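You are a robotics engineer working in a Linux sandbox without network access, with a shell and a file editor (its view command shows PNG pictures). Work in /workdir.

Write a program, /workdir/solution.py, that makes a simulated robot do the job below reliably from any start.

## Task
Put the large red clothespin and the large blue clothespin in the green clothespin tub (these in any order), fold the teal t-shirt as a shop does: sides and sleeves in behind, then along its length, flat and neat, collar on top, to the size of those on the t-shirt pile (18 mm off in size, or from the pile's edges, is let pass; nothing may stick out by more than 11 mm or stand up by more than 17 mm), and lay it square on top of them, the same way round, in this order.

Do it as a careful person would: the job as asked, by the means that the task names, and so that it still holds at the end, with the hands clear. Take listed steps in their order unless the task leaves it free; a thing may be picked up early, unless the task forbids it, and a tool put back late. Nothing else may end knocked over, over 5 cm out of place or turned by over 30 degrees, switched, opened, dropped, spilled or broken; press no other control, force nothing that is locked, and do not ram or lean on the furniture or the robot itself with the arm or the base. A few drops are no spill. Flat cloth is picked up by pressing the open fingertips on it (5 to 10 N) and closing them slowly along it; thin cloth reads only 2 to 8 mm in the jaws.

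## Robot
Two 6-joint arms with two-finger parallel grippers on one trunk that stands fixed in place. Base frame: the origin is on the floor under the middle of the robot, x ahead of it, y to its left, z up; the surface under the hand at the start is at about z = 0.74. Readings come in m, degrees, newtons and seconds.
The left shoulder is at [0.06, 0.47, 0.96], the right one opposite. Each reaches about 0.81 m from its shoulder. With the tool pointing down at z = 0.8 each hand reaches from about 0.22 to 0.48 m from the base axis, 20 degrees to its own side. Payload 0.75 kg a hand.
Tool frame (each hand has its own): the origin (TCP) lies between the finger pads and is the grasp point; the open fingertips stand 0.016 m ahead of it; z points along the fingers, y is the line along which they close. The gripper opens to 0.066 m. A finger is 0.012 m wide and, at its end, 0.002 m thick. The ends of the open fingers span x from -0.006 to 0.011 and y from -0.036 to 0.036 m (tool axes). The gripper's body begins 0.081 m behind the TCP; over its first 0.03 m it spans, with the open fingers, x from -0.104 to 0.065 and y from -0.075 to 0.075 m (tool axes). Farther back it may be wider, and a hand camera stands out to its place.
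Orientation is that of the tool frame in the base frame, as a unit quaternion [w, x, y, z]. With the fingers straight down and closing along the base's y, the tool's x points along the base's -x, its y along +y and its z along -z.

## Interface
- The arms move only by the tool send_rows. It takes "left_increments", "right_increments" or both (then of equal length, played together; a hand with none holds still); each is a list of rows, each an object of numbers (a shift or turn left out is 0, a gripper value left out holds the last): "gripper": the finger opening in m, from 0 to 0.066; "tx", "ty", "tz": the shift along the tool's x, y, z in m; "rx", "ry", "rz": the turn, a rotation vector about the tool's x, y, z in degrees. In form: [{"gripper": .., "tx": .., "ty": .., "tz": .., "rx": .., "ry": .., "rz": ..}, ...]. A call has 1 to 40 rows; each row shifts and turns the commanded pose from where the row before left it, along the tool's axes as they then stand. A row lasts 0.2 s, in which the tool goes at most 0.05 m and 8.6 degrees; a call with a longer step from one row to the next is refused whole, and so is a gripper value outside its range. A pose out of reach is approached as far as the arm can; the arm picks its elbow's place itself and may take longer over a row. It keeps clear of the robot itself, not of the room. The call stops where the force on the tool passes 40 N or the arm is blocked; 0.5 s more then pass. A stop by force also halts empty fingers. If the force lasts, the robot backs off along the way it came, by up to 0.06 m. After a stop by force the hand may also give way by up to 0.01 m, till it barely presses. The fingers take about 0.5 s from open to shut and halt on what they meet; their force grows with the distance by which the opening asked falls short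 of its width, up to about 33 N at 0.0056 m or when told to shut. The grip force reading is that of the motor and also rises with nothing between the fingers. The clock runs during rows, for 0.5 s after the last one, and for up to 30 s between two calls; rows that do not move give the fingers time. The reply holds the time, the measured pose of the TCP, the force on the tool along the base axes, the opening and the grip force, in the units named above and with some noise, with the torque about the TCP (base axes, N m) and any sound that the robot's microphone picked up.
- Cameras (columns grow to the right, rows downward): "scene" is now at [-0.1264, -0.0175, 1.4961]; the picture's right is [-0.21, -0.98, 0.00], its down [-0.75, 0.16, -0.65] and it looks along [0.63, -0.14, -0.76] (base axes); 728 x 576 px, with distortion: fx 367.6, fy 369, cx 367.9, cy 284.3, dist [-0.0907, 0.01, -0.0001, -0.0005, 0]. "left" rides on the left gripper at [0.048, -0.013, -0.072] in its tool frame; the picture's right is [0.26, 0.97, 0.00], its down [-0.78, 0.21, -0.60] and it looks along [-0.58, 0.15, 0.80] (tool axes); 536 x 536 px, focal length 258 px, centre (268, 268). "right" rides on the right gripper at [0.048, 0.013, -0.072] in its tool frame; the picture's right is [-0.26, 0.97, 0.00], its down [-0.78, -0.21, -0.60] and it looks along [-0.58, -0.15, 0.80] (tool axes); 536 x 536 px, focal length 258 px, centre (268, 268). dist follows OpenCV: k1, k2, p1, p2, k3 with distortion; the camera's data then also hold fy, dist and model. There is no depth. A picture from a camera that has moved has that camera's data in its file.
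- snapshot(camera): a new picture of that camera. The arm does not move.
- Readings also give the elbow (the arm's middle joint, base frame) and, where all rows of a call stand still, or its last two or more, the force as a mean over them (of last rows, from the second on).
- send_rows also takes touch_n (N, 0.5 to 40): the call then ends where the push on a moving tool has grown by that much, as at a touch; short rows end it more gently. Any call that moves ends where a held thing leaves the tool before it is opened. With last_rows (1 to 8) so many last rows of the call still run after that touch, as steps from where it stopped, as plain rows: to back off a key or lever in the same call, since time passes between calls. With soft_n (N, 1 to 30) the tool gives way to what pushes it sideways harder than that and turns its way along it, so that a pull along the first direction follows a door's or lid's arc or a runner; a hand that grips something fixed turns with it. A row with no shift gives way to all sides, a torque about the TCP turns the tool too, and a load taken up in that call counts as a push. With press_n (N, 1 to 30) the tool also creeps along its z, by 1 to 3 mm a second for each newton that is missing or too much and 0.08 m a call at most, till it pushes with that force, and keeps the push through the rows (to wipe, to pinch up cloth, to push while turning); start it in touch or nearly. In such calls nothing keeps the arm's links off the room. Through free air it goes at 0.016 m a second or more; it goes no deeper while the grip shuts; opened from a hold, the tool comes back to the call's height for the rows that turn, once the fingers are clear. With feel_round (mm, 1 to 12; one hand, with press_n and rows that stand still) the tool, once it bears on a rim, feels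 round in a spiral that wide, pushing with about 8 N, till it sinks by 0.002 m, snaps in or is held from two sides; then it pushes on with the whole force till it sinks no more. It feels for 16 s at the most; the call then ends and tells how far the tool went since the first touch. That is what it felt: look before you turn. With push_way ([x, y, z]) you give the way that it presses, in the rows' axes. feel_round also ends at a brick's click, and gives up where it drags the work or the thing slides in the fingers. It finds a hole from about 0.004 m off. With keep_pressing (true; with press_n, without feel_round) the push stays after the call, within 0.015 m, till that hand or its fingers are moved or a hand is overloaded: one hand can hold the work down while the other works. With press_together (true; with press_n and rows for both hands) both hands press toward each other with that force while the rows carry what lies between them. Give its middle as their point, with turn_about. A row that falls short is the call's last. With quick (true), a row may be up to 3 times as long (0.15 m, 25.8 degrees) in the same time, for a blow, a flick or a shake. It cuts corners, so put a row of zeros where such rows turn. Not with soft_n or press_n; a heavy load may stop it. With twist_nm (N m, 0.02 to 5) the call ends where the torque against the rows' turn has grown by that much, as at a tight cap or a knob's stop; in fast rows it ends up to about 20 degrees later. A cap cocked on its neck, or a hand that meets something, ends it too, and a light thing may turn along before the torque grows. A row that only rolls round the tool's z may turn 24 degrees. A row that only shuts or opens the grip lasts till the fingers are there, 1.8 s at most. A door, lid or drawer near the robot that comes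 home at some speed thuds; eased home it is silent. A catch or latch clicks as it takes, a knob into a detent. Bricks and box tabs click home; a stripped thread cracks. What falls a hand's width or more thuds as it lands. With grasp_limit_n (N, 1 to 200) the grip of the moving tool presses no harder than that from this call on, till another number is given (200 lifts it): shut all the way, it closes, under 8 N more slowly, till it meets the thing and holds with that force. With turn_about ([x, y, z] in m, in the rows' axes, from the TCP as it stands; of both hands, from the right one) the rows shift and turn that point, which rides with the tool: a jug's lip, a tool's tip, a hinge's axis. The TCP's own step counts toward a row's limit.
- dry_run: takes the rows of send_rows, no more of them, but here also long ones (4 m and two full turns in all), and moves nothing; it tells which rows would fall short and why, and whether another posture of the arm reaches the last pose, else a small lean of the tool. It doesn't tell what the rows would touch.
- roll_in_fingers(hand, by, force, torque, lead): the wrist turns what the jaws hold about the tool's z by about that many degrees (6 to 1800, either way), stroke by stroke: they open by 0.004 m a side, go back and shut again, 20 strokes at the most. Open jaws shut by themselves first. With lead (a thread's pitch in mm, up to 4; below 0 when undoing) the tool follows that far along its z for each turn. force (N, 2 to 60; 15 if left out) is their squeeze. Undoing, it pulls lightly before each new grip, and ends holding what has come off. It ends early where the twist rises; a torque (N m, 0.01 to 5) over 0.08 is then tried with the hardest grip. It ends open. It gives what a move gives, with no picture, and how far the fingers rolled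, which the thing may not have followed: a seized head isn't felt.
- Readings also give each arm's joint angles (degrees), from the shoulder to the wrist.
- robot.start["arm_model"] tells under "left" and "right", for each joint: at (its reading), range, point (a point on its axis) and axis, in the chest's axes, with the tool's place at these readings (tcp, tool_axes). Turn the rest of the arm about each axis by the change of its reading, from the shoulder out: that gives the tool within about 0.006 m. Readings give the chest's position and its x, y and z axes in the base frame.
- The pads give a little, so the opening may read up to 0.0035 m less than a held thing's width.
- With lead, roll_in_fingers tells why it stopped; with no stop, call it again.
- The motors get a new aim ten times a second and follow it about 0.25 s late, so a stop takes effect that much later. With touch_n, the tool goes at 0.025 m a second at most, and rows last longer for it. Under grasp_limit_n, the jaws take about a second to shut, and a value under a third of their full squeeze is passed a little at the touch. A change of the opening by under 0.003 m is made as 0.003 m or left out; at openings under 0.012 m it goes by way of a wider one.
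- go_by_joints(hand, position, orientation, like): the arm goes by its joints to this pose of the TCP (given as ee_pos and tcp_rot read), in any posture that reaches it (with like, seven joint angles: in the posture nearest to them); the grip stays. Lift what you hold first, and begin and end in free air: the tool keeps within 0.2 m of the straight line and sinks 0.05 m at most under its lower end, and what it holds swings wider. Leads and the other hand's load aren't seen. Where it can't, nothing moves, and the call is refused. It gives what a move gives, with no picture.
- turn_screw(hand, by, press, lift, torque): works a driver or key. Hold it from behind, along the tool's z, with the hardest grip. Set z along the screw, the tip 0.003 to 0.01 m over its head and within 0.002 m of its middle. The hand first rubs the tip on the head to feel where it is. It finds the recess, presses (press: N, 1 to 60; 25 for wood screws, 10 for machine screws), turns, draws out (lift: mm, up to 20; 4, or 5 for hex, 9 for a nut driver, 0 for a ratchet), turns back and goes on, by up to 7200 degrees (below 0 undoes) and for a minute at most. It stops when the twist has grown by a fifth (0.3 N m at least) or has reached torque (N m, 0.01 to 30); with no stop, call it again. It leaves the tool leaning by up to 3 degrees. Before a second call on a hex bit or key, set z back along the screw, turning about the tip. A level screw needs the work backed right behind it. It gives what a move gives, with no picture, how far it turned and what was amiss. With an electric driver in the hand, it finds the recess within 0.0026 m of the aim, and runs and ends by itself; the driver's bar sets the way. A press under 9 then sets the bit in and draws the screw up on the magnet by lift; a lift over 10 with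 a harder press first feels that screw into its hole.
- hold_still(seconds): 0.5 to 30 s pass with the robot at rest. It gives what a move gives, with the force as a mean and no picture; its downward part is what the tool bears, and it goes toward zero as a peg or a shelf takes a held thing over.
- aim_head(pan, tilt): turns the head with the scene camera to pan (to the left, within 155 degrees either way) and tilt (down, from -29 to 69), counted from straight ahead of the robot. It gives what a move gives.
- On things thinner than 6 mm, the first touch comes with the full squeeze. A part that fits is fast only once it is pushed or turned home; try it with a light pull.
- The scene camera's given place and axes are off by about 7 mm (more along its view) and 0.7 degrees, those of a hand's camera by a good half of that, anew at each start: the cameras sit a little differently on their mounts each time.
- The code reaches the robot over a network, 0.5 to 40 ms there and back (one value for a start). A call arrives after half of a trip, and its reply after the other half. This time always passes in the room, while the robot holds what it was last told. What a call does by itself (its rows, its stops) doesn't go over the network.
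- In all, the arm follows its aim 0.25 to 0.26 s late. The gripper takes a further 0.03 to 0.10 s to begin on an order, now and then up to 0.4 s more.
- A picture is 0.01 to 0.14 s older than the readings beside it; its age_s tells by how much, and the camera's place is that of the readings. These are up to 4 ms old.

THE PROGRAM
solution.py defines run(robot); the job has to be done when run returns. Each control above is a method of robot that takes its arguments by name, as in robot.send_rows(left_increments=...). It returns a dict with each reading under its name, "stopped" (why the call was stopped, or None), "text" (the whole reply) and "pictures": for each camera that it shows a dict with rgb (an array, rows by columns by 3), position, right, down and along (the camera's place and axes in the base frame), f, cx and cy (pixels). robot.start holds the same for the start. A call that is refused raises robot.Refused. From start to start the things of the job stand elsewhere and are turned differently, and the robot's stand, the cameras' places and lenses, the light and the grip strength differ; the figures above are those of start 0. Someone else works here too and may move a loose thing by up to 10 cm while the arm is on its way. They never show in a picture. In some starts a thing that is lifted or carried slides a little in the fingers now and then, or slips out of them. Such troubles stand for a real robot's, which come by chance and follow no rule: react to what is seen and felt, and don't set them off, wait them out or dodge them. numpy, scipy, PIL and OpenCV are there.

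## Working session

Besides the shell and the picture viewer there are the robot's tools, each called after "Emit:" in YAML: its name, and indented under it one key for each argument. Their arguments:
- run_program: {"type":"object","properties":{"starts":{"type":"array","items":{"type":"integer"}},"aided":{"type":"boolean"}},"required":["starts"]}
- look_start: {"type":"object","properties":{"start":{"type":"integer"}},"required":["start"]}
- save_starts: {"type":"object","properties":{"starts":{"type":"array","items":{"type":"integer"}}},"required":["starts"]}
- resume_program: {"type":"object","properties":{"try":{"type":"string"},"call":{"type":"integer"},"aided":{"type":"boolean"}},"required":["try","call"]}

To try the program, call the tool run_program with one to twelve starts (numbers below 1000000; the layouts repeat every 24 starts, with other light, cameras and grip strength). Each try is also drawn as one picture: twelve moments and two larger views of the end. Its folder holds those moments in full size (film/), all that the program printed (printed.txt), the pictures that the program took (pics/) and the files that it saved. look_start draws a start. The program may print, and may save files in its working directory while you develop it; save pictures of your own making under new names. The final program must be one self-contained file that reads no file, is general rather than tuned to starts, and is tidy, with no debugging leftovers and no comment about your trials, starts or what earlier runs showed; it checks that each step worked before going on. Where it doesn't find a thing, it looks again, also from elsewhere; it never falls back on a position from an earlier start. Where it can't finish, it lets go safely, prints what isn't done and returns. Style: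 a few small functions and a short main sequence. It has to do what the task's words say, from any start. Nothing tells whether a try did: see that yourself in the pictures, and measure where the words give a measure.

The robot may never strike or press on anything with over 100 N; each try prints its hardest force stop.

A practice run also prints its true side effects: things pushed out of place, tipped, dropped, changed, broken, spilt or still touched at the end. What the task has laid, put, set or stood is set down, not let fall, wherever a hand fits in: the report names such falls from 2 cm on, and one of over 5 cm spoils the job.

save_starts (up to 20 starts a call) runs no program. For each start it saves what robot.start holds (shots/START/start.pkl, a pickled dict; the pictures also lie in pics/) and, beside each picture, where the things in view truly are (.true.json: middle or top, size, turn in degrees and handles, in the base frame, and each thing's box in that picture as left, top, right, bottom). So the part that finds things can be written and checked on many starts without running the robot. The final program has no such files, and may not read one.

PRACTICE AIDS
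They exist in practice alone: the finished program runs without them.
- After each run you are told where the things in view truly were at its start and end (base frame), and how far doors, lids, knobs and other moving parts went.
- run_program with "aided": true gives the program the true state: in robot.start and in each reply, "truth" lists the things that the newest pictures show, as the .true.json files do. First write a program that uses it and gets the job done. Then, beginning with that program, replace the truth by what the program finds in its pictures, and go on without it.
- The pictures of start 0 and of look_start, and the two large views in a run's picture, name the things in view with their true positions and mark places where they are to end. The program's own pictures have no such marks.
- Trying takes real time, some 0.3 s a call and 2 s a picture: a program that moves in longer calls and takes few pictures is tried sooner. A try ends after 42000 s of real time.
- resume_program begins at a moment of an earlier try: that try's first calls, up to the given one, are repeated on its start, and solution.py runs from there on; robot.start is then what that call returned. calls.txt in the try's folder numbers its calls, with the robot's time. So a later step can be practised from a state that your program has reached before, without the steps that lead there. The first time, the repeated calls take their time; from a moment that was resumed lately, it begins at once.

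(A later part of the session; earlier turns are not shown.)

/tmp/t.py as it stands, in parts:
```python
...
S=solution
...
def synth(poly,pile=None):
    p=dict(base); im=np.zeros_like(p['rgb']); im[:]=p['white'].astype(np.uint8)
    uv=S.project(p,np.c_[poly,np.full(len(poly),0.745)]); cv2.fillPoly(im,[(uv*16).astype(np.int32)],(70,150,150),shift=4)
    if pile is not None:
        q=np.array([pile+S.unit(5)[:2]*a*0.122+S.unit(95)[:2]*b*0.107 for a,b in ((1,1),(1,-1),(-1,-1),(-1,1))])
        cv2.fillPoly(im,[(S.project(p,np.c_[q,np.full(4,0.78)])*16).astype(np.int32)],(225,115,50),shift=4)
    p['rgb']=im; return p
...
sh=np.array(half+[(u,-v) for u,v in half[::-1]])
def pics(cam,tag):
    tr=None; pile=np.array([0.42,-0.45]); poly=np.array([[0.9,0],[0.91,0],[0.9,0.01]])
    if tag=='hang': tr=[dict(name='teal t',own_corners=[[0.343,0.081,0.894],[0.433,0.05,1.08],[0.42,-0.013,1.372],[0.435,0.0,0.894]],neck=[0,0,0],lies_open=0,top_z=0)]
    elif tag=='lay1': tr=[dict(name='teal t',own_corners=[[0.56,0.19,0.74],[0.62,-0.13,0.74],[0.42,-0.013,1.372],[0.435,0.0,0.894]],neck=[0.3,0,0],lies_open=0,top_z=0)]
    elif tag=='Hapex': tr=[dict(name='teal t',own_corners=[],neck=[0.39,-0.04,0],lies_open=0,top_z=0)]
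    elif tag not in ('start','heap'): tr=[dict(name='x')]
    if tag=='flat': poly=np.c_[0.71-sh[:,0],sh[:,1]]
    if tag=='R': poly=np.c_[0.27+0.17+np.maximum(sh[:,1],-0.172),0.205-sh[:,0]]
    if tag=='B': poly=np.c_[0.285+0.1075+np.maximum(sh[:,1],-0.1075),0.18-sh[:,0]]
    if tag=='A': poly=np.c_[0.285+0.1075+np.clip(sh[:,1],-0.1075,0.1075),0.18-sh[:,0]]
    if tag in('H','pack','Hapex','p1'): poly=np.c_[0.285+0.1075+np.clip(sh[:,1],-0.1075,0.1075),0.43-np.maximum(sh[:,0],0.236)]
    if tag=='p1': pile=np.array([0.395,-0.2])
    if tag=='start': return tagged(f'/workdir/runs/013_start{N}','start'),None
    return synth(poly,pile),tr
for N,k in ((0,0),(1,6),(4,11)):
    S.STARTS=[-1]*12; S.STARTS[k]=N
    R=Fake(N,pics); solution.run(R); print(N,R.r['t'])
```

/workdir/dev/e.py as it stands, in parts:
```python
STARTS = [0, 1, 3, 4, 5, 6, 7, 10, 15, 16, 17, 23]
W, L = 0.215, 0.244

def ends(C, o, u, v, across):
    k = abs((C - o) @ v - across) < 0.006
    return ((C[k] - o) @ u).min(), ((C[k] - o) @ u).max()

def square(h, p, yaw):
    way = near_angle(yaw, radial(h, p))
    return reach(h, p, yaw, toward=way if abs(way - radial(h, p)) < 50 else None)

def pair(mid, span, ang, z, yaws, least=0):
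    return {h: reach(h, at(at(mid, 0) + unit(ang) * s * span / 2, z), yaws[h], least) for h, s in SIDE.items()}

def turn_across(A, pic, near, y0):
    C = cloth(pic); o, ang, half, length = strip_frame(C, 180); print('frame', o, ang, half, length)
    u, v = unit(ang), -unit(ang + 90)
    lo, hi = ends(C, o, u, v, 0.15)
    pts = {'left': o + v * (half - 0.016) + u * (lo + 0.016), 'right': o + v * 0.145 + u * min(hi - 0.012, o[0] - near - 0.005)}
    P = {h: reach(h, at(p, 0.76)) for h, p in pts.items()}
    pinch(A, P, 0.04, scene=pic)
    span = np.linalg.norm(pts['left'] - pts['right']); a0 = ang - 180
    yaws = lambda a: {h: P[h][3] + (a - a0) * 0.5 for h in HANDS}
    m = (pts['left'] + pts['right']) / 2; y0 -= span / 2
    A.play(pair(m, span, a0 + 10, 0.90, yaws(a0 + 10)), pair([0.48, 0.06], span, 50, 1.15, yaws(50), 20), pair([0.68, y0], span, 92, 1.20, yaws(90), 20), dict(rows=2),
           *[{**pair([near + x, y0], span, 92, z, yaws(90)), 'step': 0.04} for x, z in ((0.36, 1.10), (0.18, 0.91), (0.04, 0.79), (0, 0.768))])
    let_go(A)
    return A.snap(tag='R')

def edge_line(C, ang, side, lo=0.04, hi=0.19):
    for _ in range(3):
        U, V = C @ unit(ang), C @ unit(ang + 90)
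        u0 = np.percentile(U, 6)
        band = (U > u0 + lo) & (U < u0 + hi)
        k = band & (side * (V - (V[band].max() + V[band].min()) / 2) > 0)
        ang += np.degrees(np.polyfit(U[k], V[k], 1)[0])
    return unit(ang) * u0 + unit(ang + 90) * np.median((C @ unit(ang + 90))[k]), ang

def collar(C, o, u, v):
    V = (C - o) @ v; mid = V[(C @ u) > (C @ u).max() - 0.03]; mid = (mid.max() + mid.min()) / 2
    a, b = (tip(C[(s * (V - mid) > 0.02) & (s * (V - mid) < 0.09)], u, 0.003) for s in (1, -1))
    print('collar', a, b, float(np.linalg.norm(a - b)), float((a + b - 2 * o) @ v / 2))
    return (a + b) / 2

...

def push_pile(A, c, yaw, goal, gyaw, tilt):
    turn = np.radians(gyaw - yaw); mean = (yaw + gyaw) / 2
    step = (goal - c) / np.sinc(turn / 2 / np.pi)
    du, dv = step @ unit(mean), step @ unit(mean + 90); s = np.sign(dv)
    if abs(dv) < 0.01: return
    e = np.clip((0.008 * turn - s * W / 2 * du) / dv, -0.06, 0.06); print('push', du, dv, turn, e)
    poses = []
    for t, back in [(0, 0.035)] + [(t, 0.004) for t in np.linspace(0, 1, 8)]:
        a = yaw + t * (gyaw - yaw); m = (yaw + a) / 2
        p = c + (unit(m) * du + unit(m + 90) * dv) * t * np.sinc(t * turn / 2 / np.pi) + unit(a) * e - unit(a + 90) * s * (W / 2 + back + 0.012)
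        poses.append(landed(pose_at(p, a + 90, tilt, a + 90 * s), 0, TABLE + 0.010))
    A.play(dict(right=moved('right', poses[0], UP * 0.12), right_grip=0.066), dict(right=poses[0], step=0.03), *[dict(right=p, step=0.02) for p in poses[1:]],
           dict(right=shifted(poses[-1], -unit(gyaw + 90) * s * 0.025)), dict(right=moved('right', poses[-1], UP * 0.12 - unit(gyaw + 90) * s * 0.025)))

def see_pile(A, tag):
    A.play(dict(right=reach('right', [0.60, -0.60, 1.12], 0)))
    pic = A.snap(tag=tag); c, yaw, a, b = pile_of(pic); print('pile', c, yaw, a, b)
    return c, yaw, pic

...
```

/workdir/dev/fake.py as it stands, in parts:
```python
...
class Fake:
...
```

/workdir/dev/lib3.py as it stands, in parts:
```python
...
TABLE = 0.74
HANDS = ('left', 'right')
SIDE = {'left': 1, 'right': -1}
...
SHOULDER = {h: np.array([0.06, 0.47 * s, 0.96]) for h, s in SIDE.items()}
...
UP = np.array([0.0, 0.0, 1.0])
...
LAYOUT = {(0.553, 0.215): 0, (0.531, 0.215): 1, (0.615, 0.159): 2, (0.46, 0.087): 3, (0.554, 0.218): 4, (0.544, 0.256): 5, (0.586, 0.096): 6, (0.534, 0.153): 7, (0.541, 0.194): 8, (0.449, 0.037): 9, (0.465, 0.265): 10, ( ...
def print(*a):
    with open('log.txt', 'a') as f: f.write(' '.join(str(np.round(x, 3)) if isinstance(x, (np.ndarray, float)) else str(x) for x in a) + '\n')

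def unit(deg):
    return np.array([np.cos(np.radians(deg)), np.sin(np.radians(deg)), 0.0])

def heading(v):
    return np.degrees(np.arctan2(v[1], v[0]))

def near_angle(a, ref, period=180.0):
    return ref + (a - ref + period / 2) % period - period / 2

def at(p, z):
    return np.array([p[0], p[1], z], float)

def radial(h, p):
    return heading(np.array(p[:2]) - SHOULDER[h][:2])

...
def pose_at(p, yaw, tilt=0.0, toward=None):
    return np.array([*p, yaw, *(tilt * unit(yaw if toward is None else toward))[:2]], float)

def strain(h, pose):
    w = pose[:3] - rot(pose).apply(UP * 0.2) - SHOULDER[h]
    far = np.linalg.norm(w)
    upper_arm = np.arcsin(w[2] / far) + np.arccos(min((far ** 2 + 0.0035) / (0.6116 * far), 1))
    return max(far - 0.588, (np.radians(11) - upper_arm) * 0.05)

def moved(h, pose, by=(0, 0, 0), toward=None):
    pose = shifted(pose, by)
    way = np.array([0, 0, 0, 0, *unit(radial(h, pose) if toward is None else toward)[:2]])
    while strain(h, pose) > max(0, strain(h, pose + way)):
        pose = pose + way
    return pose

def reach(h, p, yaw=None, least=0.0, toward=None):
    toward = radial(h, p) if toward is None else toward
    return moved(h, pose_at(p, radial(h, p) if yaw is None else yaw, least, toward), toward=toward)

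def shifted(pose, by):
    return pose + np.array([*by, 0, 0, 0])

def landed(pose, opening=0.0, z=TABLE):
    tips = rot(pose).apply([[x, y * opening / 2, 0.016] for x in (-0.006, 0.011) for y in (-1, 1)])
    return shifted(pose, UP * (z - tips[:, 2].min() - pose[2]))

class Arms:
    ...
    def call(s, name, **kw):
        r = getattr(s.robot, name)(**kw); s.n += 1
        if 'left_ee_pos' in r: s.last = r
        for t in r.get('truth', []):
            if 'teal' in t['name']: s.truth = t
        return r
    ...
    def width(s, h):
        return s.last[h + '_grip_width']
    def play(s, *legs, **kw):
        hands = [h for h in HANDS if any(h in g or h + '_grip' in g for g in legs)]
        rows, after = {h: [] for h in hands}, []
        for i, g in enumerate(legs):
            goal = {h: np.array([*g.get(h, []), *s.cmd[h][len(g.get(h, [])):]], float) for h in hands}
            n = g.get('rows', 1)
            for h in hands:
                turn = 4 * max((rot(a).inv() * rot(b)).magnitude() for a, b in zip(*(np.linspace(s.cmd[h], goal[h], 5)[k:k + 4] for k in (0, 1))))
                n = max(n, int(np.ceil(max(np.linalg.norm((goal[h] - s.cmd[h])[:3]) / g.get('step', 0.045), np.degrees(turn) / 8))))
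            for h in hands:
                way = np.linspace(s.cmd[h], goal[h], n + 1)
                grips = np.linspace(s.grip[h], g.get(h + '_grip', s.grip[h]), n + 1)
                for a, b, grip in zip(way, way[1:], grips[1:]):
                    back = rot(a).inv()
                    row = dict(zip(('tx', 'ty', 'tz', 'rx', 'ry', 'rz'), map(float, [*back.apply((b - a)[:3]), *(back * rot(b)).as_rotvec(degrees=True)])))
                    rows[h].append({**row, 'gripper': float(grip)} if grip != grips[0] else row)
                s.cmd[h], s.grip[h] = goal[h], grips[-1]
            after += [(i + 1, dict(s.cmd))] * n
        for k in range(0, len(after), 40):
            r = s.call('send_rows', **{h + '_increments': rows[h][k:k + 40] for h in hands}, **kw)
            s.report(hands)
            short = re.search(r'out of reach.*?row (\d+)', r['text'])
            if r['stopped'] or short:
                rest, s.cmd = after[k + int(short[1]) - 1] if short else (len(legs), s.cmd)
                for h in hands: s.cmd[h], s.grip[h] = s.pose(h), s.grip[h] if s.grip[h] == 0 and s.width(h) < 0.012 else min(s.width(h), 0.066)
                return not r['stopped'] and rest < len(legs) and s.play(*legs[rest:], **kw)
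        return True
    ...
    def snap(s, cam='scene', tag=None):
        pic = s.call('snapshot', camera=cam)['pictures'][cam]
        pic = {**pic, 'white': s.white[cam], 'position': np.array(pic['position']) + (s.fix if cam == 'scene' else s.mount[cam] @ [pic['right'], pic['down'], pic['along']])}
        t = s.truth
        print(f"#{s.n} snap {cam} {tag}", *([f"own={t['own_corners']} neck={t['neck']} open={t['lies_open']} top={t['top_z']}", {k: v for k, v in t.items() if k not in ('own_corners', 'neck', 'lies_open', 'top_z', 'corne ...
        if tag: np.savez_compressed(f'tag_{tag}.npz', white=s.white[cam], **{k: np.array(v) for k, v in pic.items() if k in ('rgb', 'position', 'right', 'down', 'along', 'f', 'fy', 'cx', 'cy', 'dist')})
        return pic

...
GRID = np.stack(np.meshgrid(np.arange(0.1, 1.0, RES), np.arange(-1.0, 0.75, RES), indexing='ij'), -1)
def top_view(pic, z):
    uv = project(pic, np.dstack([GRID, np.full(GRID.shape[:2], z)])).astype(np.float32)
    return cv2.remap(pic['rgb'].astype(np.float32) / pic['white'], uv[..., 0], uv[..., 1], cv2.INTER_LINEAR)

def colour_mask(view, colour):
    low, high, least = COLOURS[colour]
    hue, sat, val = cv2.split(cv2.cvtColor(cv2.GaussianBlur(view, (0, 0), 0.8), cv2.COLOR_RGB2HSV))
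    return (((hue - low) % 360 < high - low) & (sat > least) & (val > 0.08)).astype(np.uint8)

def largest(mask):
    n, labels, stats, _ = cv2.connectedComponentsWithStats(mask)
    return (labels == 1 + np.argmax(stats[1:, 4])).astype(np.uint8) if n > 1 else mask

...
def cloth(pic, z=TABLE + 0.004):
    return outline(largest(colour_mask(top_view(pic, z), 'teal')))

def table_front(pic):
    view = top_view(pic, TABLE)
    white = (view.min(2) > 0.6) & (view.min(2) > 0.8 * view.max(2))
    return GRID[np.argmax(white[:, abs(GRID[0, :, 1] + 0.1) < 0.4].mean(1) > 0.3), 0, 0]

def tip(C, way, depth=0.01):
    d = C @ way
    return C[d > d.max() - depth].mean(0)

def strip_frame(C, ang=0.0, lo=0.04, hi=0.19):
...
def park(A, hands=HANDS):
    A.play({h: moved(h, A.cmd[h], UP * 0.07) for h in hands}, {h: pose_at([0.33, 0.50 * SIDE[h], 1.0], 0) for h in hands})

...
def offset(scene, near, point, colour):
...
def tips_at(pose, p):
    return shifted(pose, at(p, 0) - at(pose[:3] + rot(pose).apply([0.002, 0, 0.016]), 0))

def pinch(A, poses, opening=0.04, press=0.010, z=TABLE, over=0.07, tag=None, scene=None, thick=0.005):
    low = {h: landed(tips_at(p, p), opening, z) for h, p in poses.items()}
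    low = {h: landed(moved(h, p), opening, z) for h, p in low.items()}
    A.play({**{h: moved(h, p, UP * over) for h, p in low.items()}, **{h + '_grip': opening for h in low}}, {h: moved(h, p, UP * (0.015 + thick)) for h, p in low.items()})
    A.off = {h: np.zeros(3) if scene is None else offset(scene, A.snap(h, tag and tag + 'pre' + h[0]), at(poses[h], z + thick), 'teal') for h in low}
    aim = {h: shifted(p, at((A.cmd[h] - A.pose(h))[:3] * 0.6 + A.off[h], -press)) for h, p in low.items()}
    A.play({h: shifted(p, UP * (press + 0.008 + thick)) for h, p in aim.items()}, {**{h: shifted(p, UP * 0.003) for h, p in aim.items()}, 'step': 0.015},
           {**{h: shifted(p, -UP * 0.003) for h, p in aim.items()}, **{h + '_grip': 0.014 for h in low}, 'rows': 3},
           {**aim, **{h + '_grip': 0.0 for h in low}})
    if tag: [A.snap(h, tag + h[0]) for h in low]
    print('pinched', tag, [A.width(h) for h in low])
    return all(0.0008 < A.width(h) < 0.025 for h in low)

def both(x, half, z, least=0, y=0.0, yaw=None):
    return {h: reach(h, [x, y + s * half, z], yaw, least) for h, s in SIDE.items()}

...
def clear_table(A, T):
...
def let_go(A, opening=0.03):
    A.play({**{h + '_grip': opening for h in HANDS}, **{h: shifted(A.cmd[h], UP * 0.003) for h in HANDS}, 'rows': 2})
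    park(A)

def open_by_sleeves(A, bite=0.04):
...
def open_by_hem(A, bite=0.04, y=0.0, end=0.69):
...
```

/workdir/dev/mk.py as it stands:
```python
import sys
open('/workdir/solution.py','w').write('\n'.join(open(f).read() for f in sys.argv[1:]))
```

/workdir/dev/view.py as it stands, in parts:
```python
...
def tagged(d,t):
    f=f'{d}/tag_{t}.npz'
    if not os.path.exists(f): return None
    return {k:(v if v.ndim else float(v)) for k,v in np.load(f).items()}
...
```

View /tmp/m.png

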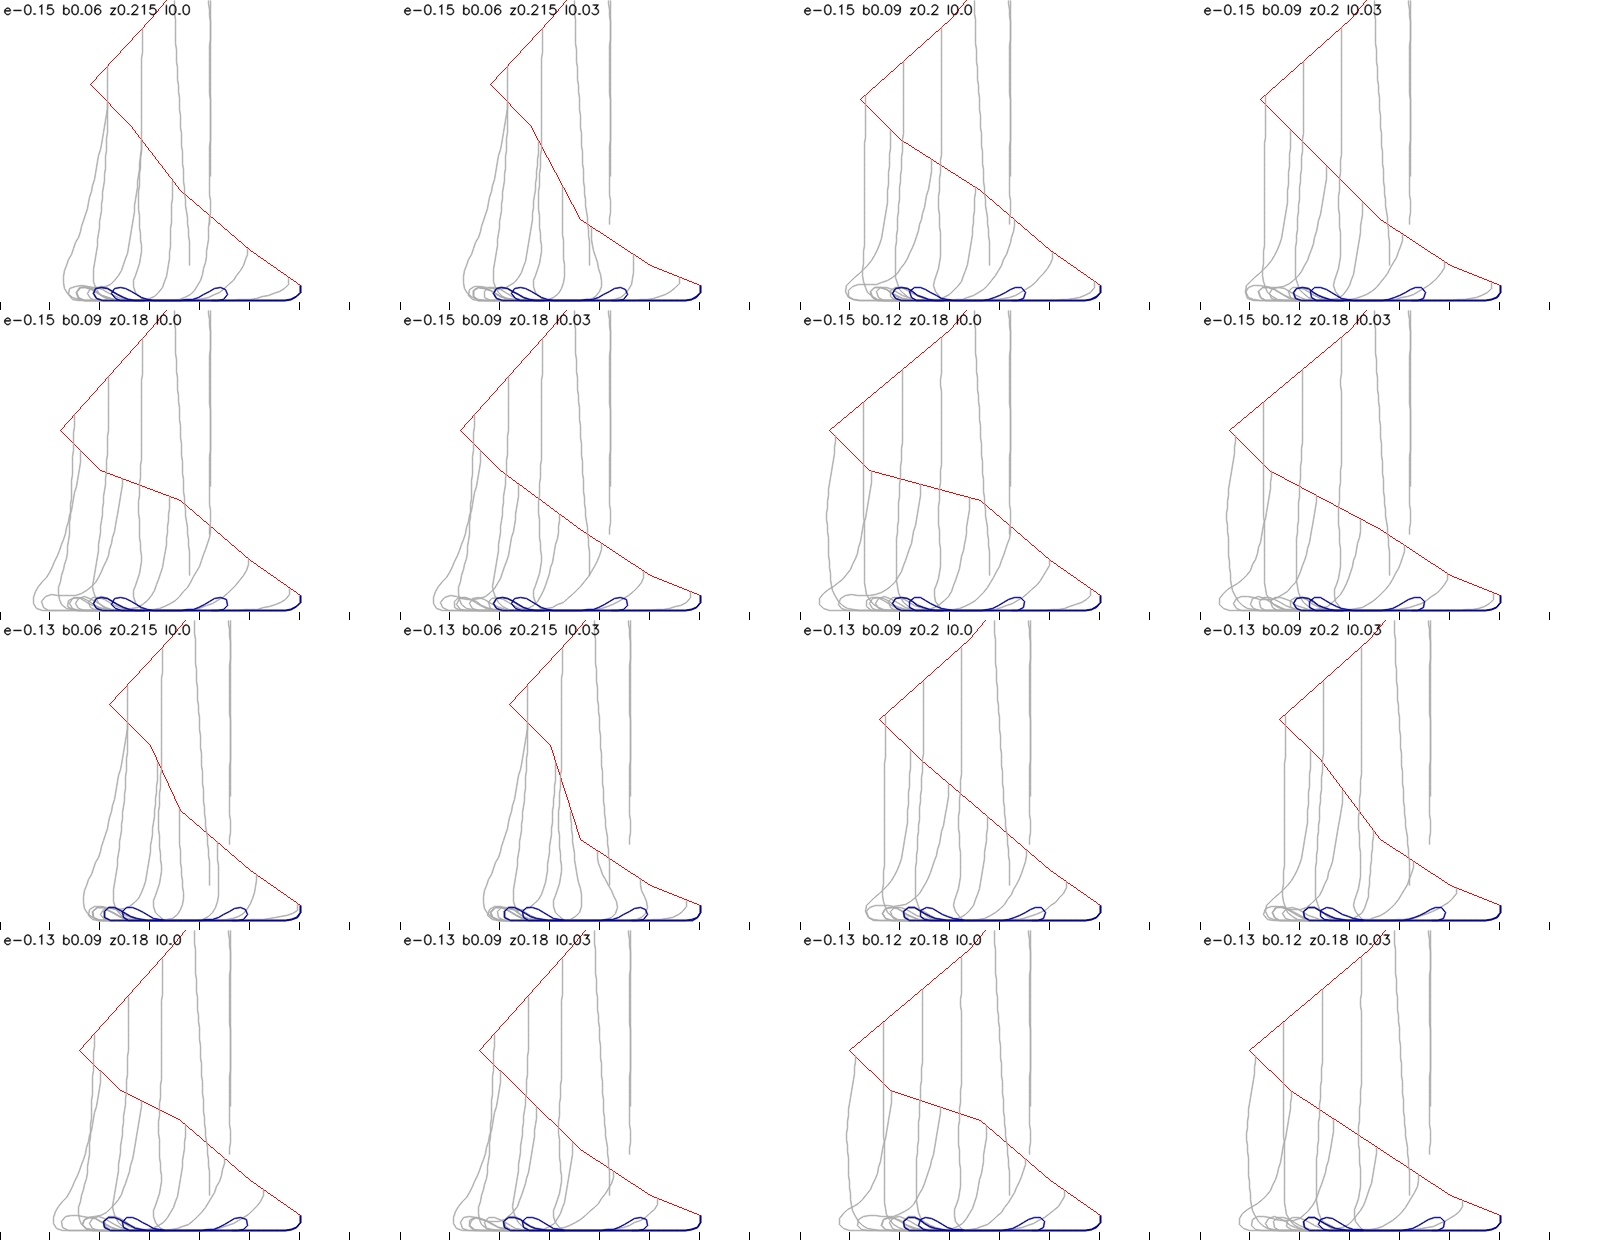

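```bash
cd /workdir; cp dev/e.py dev/e014.py; python3 - <<'E'
s=open('dev/lib3.py').read()
s=s.replace("""        hands = [h for h in HANDS if any(h in g or h + '_grip' in g for g in legs)]
""","""        hands = [h for h in HANDS if any(h in g or h + '_grip' in g for g in legs)] or HANDS
""")
a=s.index('def pinch(');b=s.index('def both(')
s=s[:a]+'''def pinch(A, poses, opening=0.04, press=0.010, z=TABLE, over=0.07, tag=None, scene=None, thick=0.005):
    shut = {h: landed(tips_at(p, p), 0, z) for h, p in poses.items()}
    shut = {h: tips_at(moved(h, p, -UP * 0.005), poses[h]) for h, p in shut.items()}
    low = {h: landed(p, opening, z) for h, p in shut.items()}
    A.play({**{h: moved(h, p, UP * over) for h, p in low.items()}, **{h + '_grip': opening for h in low}}, {h: moved(h, p, UP * (0.015 + thick)) for h, p in low.items()})
    A.off = {h: np.zeros(3) if scene is None else offset(scene, A.snap(h, tag and tag + 'pre' + h[0]), at(poses[h], z + thick), 'teal') for h in low}
    aim = {h: shifted(p, at((A.cmd[h] - A.pose(h))[:3] * 0.6 + A.off[h], 0)) for h, p in low.items()}
    down = lambda w, depth: {**{h: landed(p, w, z - depth) for h, p in aim.items()}, **{h + '_grip': w for h in aim}}
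    A.play(down(opening, -0.008 - thick), {**down(opening, press - 0.003), 'step': 0.015}, {**down(0.014, press + 0.003), 'rows': 3}, down(0.0, press))
    if tag: [A.snap(h, tag + h[0]) for h in low]
    print('pinched', tag, [A.width(h) for h in low])
    return all(0.0008 < A.width(h) < 0.025 for h in low)

'''+s[b:]
s=s.replace("""{k: v for k, v in t.items() if k not in ('own_corners', 'neck', 'lies_open', 'top_z', 'corners', 'centre', 'name', 'box')}]""","""t.get('corners') if tag and tag.startswith(('end', 'pack')) else '']""")
open('dev/lib3.py','w').write(s)
e=open('dev/e.py').read()
keep=lambda n: e[e.index('def '+n+'('):e.index('\ndef ',e.index('def '+n+'(')+5)]+'\n'
new='''STARTS = [0, 1, 3, 4, 5, 6, 7, 10, 15, 16, 17, 23]
W, L = 0.215, 0.244

'''+keep('square')+keep('pair')+keep('edge_line')+keep('collar')+keep('push_pile')+keep('see_pile')+'''
def ends(C, o, u, v, across):
    d = abs((C - o) @ v - across); k = d < d.min() + 0.006
    return ((C[k] - o) @ u).min(), ((C[k] - o) @ u).max()

def leaning(h, p, yaw, lean, toward, tilt=0.0):
    """closing across `yaw`, leaning by `lean` toward a heading, and about the closing axis as far as reach needs"""
    way = near_angle(yaw, radial(h, p))
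    pose = pose_at(p, yaw, lean, toward) + np.r_[0, 0, 0, 0, tilt * unit(way)[:2]]
    tried = moved(h, pose, toward=way)
    return tried if strain(h, tried) <= 0 and np.hypot(*tried[4:]) < 48 else moved(h, pose)

def turn_across(A, pic, near, y0):
    C = cloth(pic); o, ang, half, length = strip_frame(C, 180); print('frame', o, ang, half, length)
    u, v = unit(ang), -unit(ang + 90)
    lo, hi = ends(C, o, u, v, 0.15)
    pts = {'left': o + v * (half - 0.016) + u * (lo + 0.016), 'right': o + v * 0.145 + u * min(hi - 0.012, o[0] - near - 0.005)}
    while np.linalg.norm((pts['left'] - SHOULDER['left'])[:2]) > 0.695: pts['left'] += u * 0.003
    P = {h: reach(h, at(p, 0.76)) for h, p in pts.items()}
    for k in range(2):
        if pinch(A, P, 0.04, scene=pic): break
    span = np.linalg.norm(pts['left'] - pts['right']); a0 = ang - 180
    yaws = lambda a: {h: P[h][3] + (a - a0) * 0.5 for h in HANDS}
    m = (pts['left'] + pts['right']) / 2; y0 -= span / 2
    A.play(pair(m, span, a0 + 10, 0.90, yaws(a0 + 10)), pair([0.48, 0.06], span, 50, 1.15, yaws(50), 20), pair([0.68, y0], span, 92, 1.20, yaws(90), 20), dict(rows=2),
           *[{**pair([near + x, y0], span, 92, z, yaws(90)), 'step': 0.04} for x, z in ((0.36, 1.10), (0.18, 0.91), (0.04, 0.79), (0, 0.768))])
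    let_go(A)
    return A.snap(tag='R')

def take_fold_line(A, pic, tag, bite, folded=False):
    for k in range(3):
        C = cloth(pic); o, ang = edge_line(C, -90, 1, 0.04, 0.33 if folded else 0.19); u, v = unit(ang), unit(ang + 90)
        if folded:
            collar(C, o, u, v); vs = vh = -0.008
        else:
            o = o - v * 0.1725; neck = collar(C, o, u, v); vs = np.clip((neck - o) @ v, -0.015, 0.015) + W / 2 - 0.002; vh = W / 2 - 0.007
        pts = {'left': o + v * vh + u * (ends(C, o, u, v, vh - 0.012 * folded)[0] + 0.014), 'right': o + v * vs + u * (ends(C, o, u, v, vs - 0.006 * folded)[1] - 0.017)}
        yaws = {h: ang + 90 - 90 * s for h, s in SIDE.items()}
        ok = pinch(A, {h: square(h, at(p, 0.76), yaws[h]) for h, p in pts.items()}, bite + 0.006 * k, scene=pic, tag=f'{tag}{k}')
        if ok and A.width('left') > 0.0033 or k == 2: break
        let_go(A, 0.05); pic = A.snap()
    pts = {h: p + A.off[h] for h, p in pts.items()}
    return (pts['left'] + pts['right']) / 2, np.linalg.norm(pts['left'] - pts['right']) + 0.014, ang

def z_fold(A, pic, far, y0, e, low, tag, bite, folded):
    m, span, ang = take_fold_line(A, pic, tag, bite, folded); y0 -= span / 2; yaws = {'left': -90, 'right': 90}
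    leg = lambda x, z, step=0.03: {**pair([far + x, y0], span, 90, 0.756 + z, yaws), 'step': step}
    A.play({**pair([m[0] - 0.04, m[1]], span, ang + 180, 0.90, yaws), 'step': 0.035}, leg(-0.04, 0.39, 0.04), leg(e + 0.18, 0.41), dict(rows=3))
    A.snap(tag=tag + 'hang')
    A.play(leg(e + 0.13, 0.385, 0.025), leg(e + 0.08, 0.355, 0.025), leg(e, 0.275), leg(e - 0.085, 0.195), leg(e - 0.07, 0.165))
    A.snap(tag=tag + 'mid')
    A.play(leg(-0.12, 0.10 - low), leg(-0.06, 0.05 - low * 0.7, 0.02), leg(0, 0.012, 0.02))
    let_go(A, 0.022)
    return A.snap(tag=tag)

def first_side(A, pic, near, y0, bite):
    m, span, ang = take_fold_line(A, pic, 'B', bite); y0 -= span / 2; yaws = {'left': -90, 'right': 90}
    A.play({**pair([m[0] - 0.04, m[1]], span, ang + 180, 0.90, yaws), 'step': 0.035}, pair([0.52, y0], span, 90, 1.15, yaws), pair([0.68, y0], span, 90, 1.17, yaws, 20), dict(rows=2))
    A.snap(tag='Bhang')
    A.play(*[{**pair([near + x, y0], span, 90, z, yaws), 'step': 0.035} for x, z in ((0.33, 1.07), (0.16, 0.90), (0.04, 0.795), (0, 0.772))])
    let_go(A, 0.022)
    return A.snap(tag='B')

def second_side(A, pic):
    C = cloth(pic); o, ang = edge_line(C, -90, -1, 0.05, 0.36); u, v = unit(ang), unit(ang + 90); print('near edge', o, ang)
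    corner, cuff = tip(C[(C - o) @ u < 0.15], v - u, 0.006), tip(C[(C - o) @ u > 0.2], unit(ang + 80), 0.004)
    ring = C[abs(np.linalg.norm(C - cuff, axis=1) - 0.07) < 0.003]; top = heading(cuff - tip(ring, u, 0.003)); print('corner', corner, 'cuff', cuff, top)
    pts = {'left': corner - v * 0.011 + u * 0.008, 'right': cuff - unit(top) * 0.016 + unit(top + 90) * 0.006}
    yaw0 = {'left': ang + 90, 'right': top}
    pinch(A, {h: square(h, at(p, 0.76), yaw0[h]) for h, p in pts.items()}, 0.03, scene=pic, tag='A')
    turn = {'left': -170 - yaw0['left'], 'right': 180 - 2 * (top - ang - 90)}
    legs = []
    for t in (0.15, 0.35, 0.55, 0.75, 0.9, 1.0):
        leg = {'step': 0.03}
        for h, p in pts.items():
            d = (p - o) @ v - (0.2 if h == 'left' else 0.212)
            q = p + A.off[h] - v * (2 * d - (0.012 if h == 'left' else -0.008)) * (1 - np.cos(np.pi * t)) / 2
            leg[h] = reach(h, at(q, 0.758 + 0.012 * t + 0.8 * d * np.sin(np.pi * t)), yaw0[h] + turn[h] * t)
        legs.append(leg)
    A.play(*legs)
    let_go(A, 0.022)
    return A.snap(tag='A')

def end_over(A, pic, hem):
    """hem=1: hem onto the collar, left hand far; hem=0: collar onto the hem, left hand near"""
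    C = cloth(pic, TABLE + 0.008); o, ang, half, length = strip_frame(C, -90, 0.04, 0.36); print('strip', o, ang, half, length)
    u, v = unit(ang), unit(ang + 90)
    if hem:
        pts = {h: tip(C[(C - o) @ u < 0.1], v * s - u, 0.006) + u * 0.014 - v * s * 0.008 for h, s in SIDE.items()}
        yaw0 = {'left': ang, 'right': ang + 180}; flap = 0.218
    else:
        u, v, o = -u, -v, o + u * length
        pts = {h: tip(C[(C - o) @ u < 0.1], v * s - u * 0.8, 0.004) + u * 0.012 - v * s * 0.006 for h, s in SIDE.items()}
        yaw0 = {'left': ang, 'right': ang + 180}; flap = L - np.mean([(p - o) @ u for p in pts.values()])
    turn = lambda h, t: 180 * SIDE[h] * np.clip((t - (0.5 if h == 'left' and hem else 0.15)) / 0.42, 0, 1)
    pinch(A, {h: leaning(h, at(p, 0.76), yaw0[h], 10, heading(-v * SIDE[h])) for h, p in pts.items()}, 0.036, scene=pic, tag='H', thick=0.008)
    span = np.linalg.norm(pts['left'] - pts['right']) - 0.004; m = (pts['left'] + pts['right']) / 2
    line = lambda y: m + u * (y - m[1]) / u[1]
    def leg(p, z, t, step=0.03):
        return {**{h: reach(h, at(p + A.off[h] + v * s * span / 2, z), yaw0[h] + turn(h, t)) for h, s in SIDE.items()}, 'step': step}
    if hem: A.play(leg(line(0.21), 0.86, 0.2), leg(line(0.235), 1.01, 0.4), leg(line(0.17), 0.99, 0.5))
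    else: A.play(leg(line(-0.21), 0.86, 0.2), leg(line(-0.235), 0.98, 0.4), leg(line(-0.15), 0.97, 0.5))
    C = cloth(A.snap(tag='Hapex'))
    far = at(A.truth['neck'], 0) + u * 0.013 if hem else at(np.mean(A.truth['own_corners'][:2], 0), 0) + u * 0.006
    far = m + u * ((far - m) @ u); print('far end', far, tip(C, u, 0.004))
    end = far - u * (0.035 if hem else L - flap + 0.008)
    A.play(leg(end - u * flap * 0.62, 0.76 + flap * 0.74, 0.65), leg(end - u * flap * 0.22, 0.77 + flap * 0.33, 0.9), leg(end - u * 0.01, 0.80, 1, 0.02), leg(end, 0.782, 1, 0.02))
    let_go(A, 0.025)
    return A.snap(tag='H')

def hang_and_lay(A, pts, yaw0, turn, end, ang, top, tag, first=0.0):
    """lift by the fold, turn, and lay toward the robot so that the fold ends at `end`"""
    pts = {h: p + A.off[h] for h, p in pts.items()}
    m, span, a0 = (pts['left'] + pts['right']) / 2, np.linalg.norm(pts['left'] - pts['right']) + 0.006, heading(pts['left'] - pts['right'])
    a1 = near_angle(ang + 90, a0 + turn, 360); w = unit(ang)
    def leg(p, z, t, step=0.03):
        a = a0 + (a1 - a0) * t
        return {**{h: moved(h, pose_at(at(at(p, 0) + unit(a) * s * span / 2, z), yaw0[h] + a - a0, 15 * t, a - 90 * (1 + s))) for h, s in SIDE.items()}, 'step': step}
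    back = unit(a0 - 90) * first
    A.play(leg(m + back * 0.4, 0.88, 0), leg(m + back, 1.03, 0), dict(rows=1))
    A.snap(tag=tag + 'up')
    A.play(leg((m + end + w * 0.29) / 2, top + 0.30, 0.7 if turn else 0.5), leg(end + w * 0.30, top + 0.295, 1), dict(rows=3))
    A.snap(tag=tag + 'hang'); A.snap('right', tag + 'hangr')
    A.play(*[leg(end + w * x, top + 0.016 + z, 1, 0.022) for x, z in ((0.265, 0.245), (0.225, 0.215), (0.12, 0.115), (0.04, 0.05), (0, 0.018))])
    let_go(A, 0.025)

def by_middle(A, pic, along):
    C = cloth(pic, TABLE + 0.008); o, ang, half, length = strip_frame(C, -90, 0.08, 0.36); print('strip', o, ang, half, length)
    u, v = unit(ang), unit(ang + 90); um = length / 2 - 0.005
    edge = ends(C, o, v, u, um); inset = 0.016 if along else 0.008
    pts = {'left': o + u * um + v * (edge[1] - inset), 'right': o + u * um + v * (edge[0] + inset)}
    yaw0 = {h: ang + (90 if along else 0) for h in HANDS}
    P = {h: leaning(h, at(p, 0.76), yaw0[h], 0 if along else 8, heading(-v * SIDE[h]), 15 * (along and h == 'right')) for h, p in pts.items()}
    pinch(A, P, 0.04, scene=pic, tag='M', thick=0.008)
    hang_and_lay(A, pts, yaw0, 90, np.array([0.34, 0.09, 0]), 0, TABLE, 'M')
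    return A.snap(tag='pack')

def by_fold(A, pic, ang0, yaw0, turn, end, ang1, top, tag):
    C = cloth(pic, TABLE + 0.012); o, ang, half, length = strip_frame(C, ang0, 0.03, 0.15); print('pack', o, ang, half, length)
    u, v = unit(ang), unit(ang + 90)
    pts = {h: o + v * s * (half - 0.02) + u * (ends(C, o, u, v, s * (half - 0.025))[0] + 0.008) for h, s in SIDE.items()}
    yaw0 = {h: ang + y for h, y in yaw0.items()}
    P = {h: leaning(h, at(p, 0.76), yaw0[h], 10, ang, 15 * (ang0 == 90 and h == 'left')) for h, p in pts.items()}
    pinch(A, P, 0.045, scene=pic, tag=tag, thick=0.012)
    hang_and_lay(A, pts, yaw0, turn, end, ang1, top, tag, 0.12)

def trail_round(A, pic):
    C = cloth(pic, TABLE + 0.012); o, ang, half, length = strip_frame(C, -90, 0.03, 0.15); print('pack', o, ang, half, length)
    u, v = unit(ang), unit(ang + 90); p = o + v * 0.025 + u * (ends(C, o, u, v, 0.025)[0] + 0.008)
    pinch(A, {'left': leaning('left', at(p, 0.76), ang + 90, 10, ang)}, 0.045, scene=pic, tag='U', thick=0.012)
    legs = []; yaw = ang + 90
    for k in range(7):
        p = p + unit(yaw + 90 - 55) * 0.034; yaw -= 10
        legs.append(dict(left=reach('left', at(p, 0.785), yaw), step=0.02))
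    A.play(*legs, dict(left=shifted(legs[-1]['left'], -UP * 0.012)))
    let_go(A, 0.025)
    return A.snap(tag='pack')

def by_sides(A, pic, ang0, flip, c, pyaw, leans):
    C = cloth(pic, TABLE + 0.012); o, ang, half, length = strip_frame(C, ang0, 0.06, 0.17); print('pack', o, ang, half, length)
    u, v = unit(ang), unit(ang + 90); length = ((C - o) @ u).max()
    along = 0.045 if flip else length - 0.05
    edge = ends(C, o, v, u, along); edge = {'left': edge[1], 'right': edge[0]}
    for k, lean in enumerate(leans):
        opening = 0.055 if lean < 25 else 0.05
        pts = {h: o + u * along + v * (edge[h] - s * (opening / 2 * np.cos(np.radians(lean)) - 0.008 + 0.008 * (lean > 40))) for h, s in SIDE.items()}
        yaw0 = {h: ang - 180 * s * flip for h, s in SIDE.items()}
        P = {h: moved(h, pose_at(at(p, 0.76), yaw0[h], lean, ang - 90 * SIDE[h])) for h, p in pts.items()}
        pinch(A, P, opening, scene=pic, tag=f'T{k}', thick=0.016)
        pts = {h: p + A.off[h] for h, p in pts.items()}
        span = np.linalg.norm(pts['left'] - pts['right']) - 0.006; m = (pts['left'] + pts['right']) / 2
        def leg(p, z, a, t, tilt, step=0.03):
            return {**{h: moved(h, pose_at(at(at(p, 0) + unit(a + 90) * s * span / 2, z), yaw0[h] + a - ang + 180 * s * flip * t, tilt, a - 90 * s)) for h, s in SIDE.items()}, 'step': step}
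        d = u if flip else -u
        A.play(leg(m + d * 0.015, 0.84, ang, 0.05, lean, 0.02), dict(rows=1)); A.snap(tag=f'T{k}up'); [A.snap(h, f'T{k}up{h[0]}') for h in HANDS]
        if min(p[2] for p in A.truth['own_corners'] + [A.truth['neck']]) > 0.748 and A.truth['neck'][2] > 0.765 or k == len(leans) - 1: break
        A.play(leg(m, 0.775, ang, 0, lean, 0.02)); let_go(A, 0.04); pic = A.snap(tag=f'T{k}back')
    hang = (length - 0.045 if flip else length - 0.05); w = unit(pyaw); start = c - w * (L / 2 + 0.005); top = 0.782 + 0.016
    A.play(leg(m + d * 0.10, 0.77 + hang, ang, 0.4, 65), leg(m + d * 0.10, top + hang + 0.05, ang, 0.5, 70), leg(start + w * 0.0, top + hang + 0.04, pyaw, 0.55, 70), dict(rows=2))
    A.snap(tag='Thang')
    A.play(*[leg(start + w * (hang + 0.005) * x, top + 0.012 + hang * z, pyaw, t, tilt, 0.02) for x, z, t, tilt in ((0.02, 0.97, 0.55, 70), (0.3, 0.78, 0.65, 65), (0.62, 0.5, 0.8, 58), (0.9, 0.18, 0.95, 50), (1.0, 0.0, 1, 48))])
    A.snap(tag='Tlaid')
    A.play({**{h: shifted(A.cmd[h], UP * 0.006) for h in HANDS}, 'left_grip': 0.025, 'right_grip': 0.025, 'rows': 2},
           {**{h: shifted(A.cmd[h], UP * 0.015 + unit(pyaw + 90) * s * 0.035) for h, s in SIDE.items()}, 'step': 0.015})
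    park(A)

def run(robot):
    A = Arms(robot)
    T = {t['name']: t for t in robot.start['truth']}
    k = STARTS.index(LAYOUT[tuple(T['peg tub']['top'][:2])])
    plan = 'ZZHZZZCCHZHZ'[k]; j = 'ZZHZZZCCHZHZ'[:k].count(plan); bite = (0.036, 0.046)[k % 2]
    print('variant', plan, j, bite)
    A.call('aim_head', pan=0, tilt=46)
    park(A)
    pic = A.snap(tag='start'); view = top_view(pic, 0.752); front = table_front(pic)
    seen = [GRID[largest(colour_mask(view, c) * (GRID[..., 1] < 0.42) * (GRID[..., 1] > -0.1)) > 0].mean(0) for c in ('red', 'blue')]
    A.fix = at(np.mean([T[f'large {c} clothespin']['centre'][:2] for c in ('red', 'blue')], 0) - np.mean(seen, 0), 0); print('fix', A.fix, 'front', front)
    near = max(0.285, front + A.fix[0] + 0.025)
    clear_table(A, T); park(A, ['left'])
    open_by_sleeves(A)
    pic = open_by_hem(A)
    pic = turn_across(A, pic, near, 0.19)
    if plan == 'Z':
        e = (-0.155, -0.175)[j % 2]
        for i in range(3):
            pic = z_fold(A, pic, near + 0.225, 0.26, e, (0, 0.035)[j // 2 % 2], f'Z{i}', bite, i > 0)
            o, ang, half, length = strip_frame(cloth(pic), -90, 0.04, 0.36); print('Z result', e, 2 * half, ang, length)
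            if abs(2 * half - 0.208) < 0.014: break
            e += np.clip(2 * (2 * half - 0.208), -0.03, 0.03) * (2 * half < 0.235 or 0.5)
        pic = by_middle(A, pic, j % 3 != 1)
    else:
        pic = second_side(A, first_side(A, pic, near + 0.01, 0.19 if plan == 'H' else 0.23, bite))
        pic = end_over(A, pic, plan == 'H')
        if plan == 'H': pic = trail_round(A, pic)
        else:
            by_fold(A, pic, 90, {'left': -90, 'right': -90}, -90, np.array([0.34, 0.09, 0]), 0, TABLE, 'M'); pic = A.snap(tag='pack')
    c, yaw, _ = see_pile(A, 'p0')
    left = cloth(pic)[:, 1].min() - 0.045
    for i in range(2):
        goal = np.array([near + 0.13, left - W / 2 - 0.01, 0])
        if abs(c[1] - goal[1]) < 0.025: break
        push_pile(A, c, yaw, goal, 0, 15)
        c, yaw, pic = see_pile(A, 'p1')
    park(A, ['right']); pic = A.snap(tag='pack2')
    leans = [(15, 30, 45), (30, 45, 15), (45, 30, 15)][j % 3]
    if plan == 'H': by_sides(A, pic, 20, 1, c, yaw, leans)
    elif j % 2: by_sides(A, pic, 0, 0, c, yaw, leans)
    else: by_fold(A, pic, 0, {'left': 90, 'right': -90}, 0, c - unit(yaw) * (L / 2 - 0.004), yaw, 0.781, 'T')
    A.snap(tag='end')
    A.play(dict(right=reach('right', at(c - unit(yaw) * 0.10, 0.98), yaw), right_grip=0.066)); A.snap('right', 'endr')
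'''
open('dev/e.py','w').write(new)
t=open('/tmp/t.py').read()
t=t[:t.index('def pics(')]+'''def pics(cam,tag):
    tr=None; pile=np.array([0.42,-0.45]); poly=np.array([[0.9,0],[0.91,0],[0.9,0.01]]); plan='ZZHZZZCCHZHZ'[K]
    if tag=='hang': tr=[dict(name='teal t',own_corners=[[0.343,0.081,0.894],[0.433,0.05,1.08],[0.42,-0.013,1.372],[0.435,0.0,0.894]],neck=[0,0,0],lies_open=0,top_z=0)]
    elif tag=='lay1': tr=[dict(name='teal t',own_corners=[[0.56,0.19,0.74],[0.62,-0.13,0.74],[0.42,-0.013,1.372],[0.435,0.0,0.894]],neck=[0.3,0,0],lies_open=0,top_z=0)]
    elif tag=='Hapex': tr=[dict(name='teal t',own_corners=[[0.35,0.11,0.8],[0.45,0.11,0.8]],neck=[0.39,-0.10,0.8],lies_open=0,top_z=0)]
    elif tag not in ('start','heap'): tr=[dict(name='x')]
    y0={'Z':0.28,'H':0.205,'C':0.245}[plan]
    if tag=='flat': poly=np.c_[0.71-sh[:,0],sh[:,1]]
    if tag=='R': poly=np.c_[0.27+0.17+np.maximum(sh[:,1],-0.172),0.205-sh[:,0]]
    if tag=='B': poly=np.c_[0.285+0.1075+np.maximum(sh[:,1],-0.1075),y0-sh[:,0]]
    if tag in('A','Z0','Z1','Z2'): poly=np.c_[0.295+0.1075+np.clip(sh[:,1],-0.1075,0.1075)*(1.15 if tag=='Z0' else 1),y0-sh[:,0]]
    pk=np.c_[np.maximum(sh[:,0],0.236)-0.236,np.clip(sh[:,1],-0.1075,0.1075)]
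    if tag in('H','Hapex'): poly=np.c_[0.3925+pk[:,1],0.13-pk[:,0] if plan=='H' else -0.13+pk[:,0]]
    if tag in('pack','pack2','p1'): poly=np.array([0.6,0.11])-pk[:,:1]*S.unit(20)[:2]+pk[:,1:]*S.unit(110)[:2] if plan=='H' else pk+[0.33,0.09]
    if tag=='p1': pile=np.array([0.415,-0.25 if plan=='H' else -0.18])
    if tag=='start': return tagged(f'/workdir/runs/013_start{N}','start'),None
    return synth(poly,pile),tr
for N,K in [(0,int(a)) for a in sys.argv[1:]]:
    S.STARTS=[-1]*12; S.STARTS[K]=N
    R=Fake(N,pics); solution.run(R); print(K,R.r['t'])
'''
open('/tmp/t.py','w').write(t)
E
python3 dev/mk.py dev/lib3.py dev/e.py; cd /tmp/w; rm -f log.txt; python3 /tmp/t.py 0 1 2 6 7 8 2>&1 | cut -c1-120 | awk '{k=$1 $2 $NF} k!=p{print} {p=k}' | head -90
```

```text
WRIST right [0.435 0.008 0.874] [ 111.   57. -138.] t 34.7
0 183.8
WRIST right [0.435 0.008 0.874] [ 111.   57. -138.] t 34.7
1 210.4
WRIST right [0.435 0.008 0.874] [ 111.   57. -138.] t 34.7
WRIST left [0.374 0.147 0.797] [-54.  18. 169.] t 185.5
WRIST right [ 0.441 -0.064  0.843] [  32.   61. -170.] t 185.5
WRIST left [0.374 0.147 0.79 ] [-56.  18. 172.] t 191.4
WRIST right [ 0.445 -0.047  0.79 ] [  35.   57. -180.] t 191.4
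WRIST left [0.378 0.146 0.763] [ -67.   16. -178.] t 193.5
WRIST right [ 0.448 -0.043  0.763] [  35.   55. -179.] t 193.5
WRIST left [0.384 0.139 0.791] [-52.  19. 166.] t 195.2
WRIST right [ 0.454 -0.032  0.824] [  32.   63. -168.] t 195.2
WRIST left [0.38  0.137 0.776] [-59.  17. 174.] t 196.5
WRIST right [ 0.443 -0.035  0.777] [  35.   56. -179.] t 196.5
WRIST right [ 0.443 -0.035  0.813] [  33.   59. -177.] t 197.4
WRIST left [0.37  0.187 0.858] [-75.  24. 176.] t 203.5
WRIST right [ 0.432 -0.098  0.858] [  46.   60. -170.] t 203.5
WRIST left [0.375 0.146 0.793] [-116.   26. -126.] t 209.4
WRIST left [0.378 0.145 0.758] [-124.   29. -118.] t 211.5
WRIST right [ 0.449 -0.039  0.774] [ 54.  57. 166.] t 211.5
WRIST left [0.404 0.142 0.854] [ -93.   26. -166.] t 213.4
WRIST right [ 0.465 -0.023  0.854] [  53.   63. -174.] t 213.4
2 231.1
WRIST right [0.435 0.008 0.874] [ 111.   57. -138.] t 34.7
6 197.3
WRIST right [0.435 0.008 0.874] [ 111.   57. -138.] t 34.7
7 223.9
WRIST right [0.435 0.008 0.874] [ 111.   57. -138.] t 34.7
WRIST left [0.374 0.147 0.797] [-54.  18. 169.] t 167.5
WRIST right [ 0.441 -0.064  0.843] [  32.   61. -170.] t 167.5
WRIST left [0.374 0.147 0.79 ] [-56.  18. 172.] t 173.4
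WRIST right [ 0.445 -0.047  0.79 ] [  35.   57. -180.] t 173.4
WRIST left [0.378 0.146 0.763] [ -67.   16. -178.] t 175.5
WRIST right [ 0.448 -0.043  0.763] [  35.   55. -179.] t 175.5
WRIST left [0.384 0.139 0.791] [-52.  19. 166.] t 177.2
WRIST right [ 0.454 -0.032  0.824] [  32.   63. -168.] t 177.2
WRIST left [0.38  0.137 0.776] [-59.  17. 174.] t 178.5
WRIST right [ 0.443 -0.035  0.777] [  35.   56. -179.] t 178.5
WRIST right [ 0.443 -0.035  0.813] [  33.   59. -177.] t 179.4
WRIST left [0.37  0.187 0.858] [-75.  24. 176.] t 185.5
WRIST right [ 0.432 -0.098  0.858] [  46.   60. -170.] t 185.5
WRIST left [0.375 0.146 0.793] [-116.   26. -126.] t 191.4
WRIST left [0.378 0.145 0.758] [-124.   29. -118.] t 193.5
WRIST right [ 0.449 -0.039  0.774] [ 54.  57. 166.] t 193.5
WRIST left [0.385 0.135 0.791] [-113.   25. -132.] t 195.4
WRIST right [ 0.452 -0.028  0.824] [ 51.  61. 176.] t 195.4
WRIST left [0.381 0.133 0.776] [-119.   26. -124.] t 196.7
WRIST left [0.378 0.162 0.86 ] [ -78.   23. -177.] t 197.6
WRIST right [ 0.442 -0.032  0.813] [ 53.  59. 167.] t 197.6
8 231.3
```

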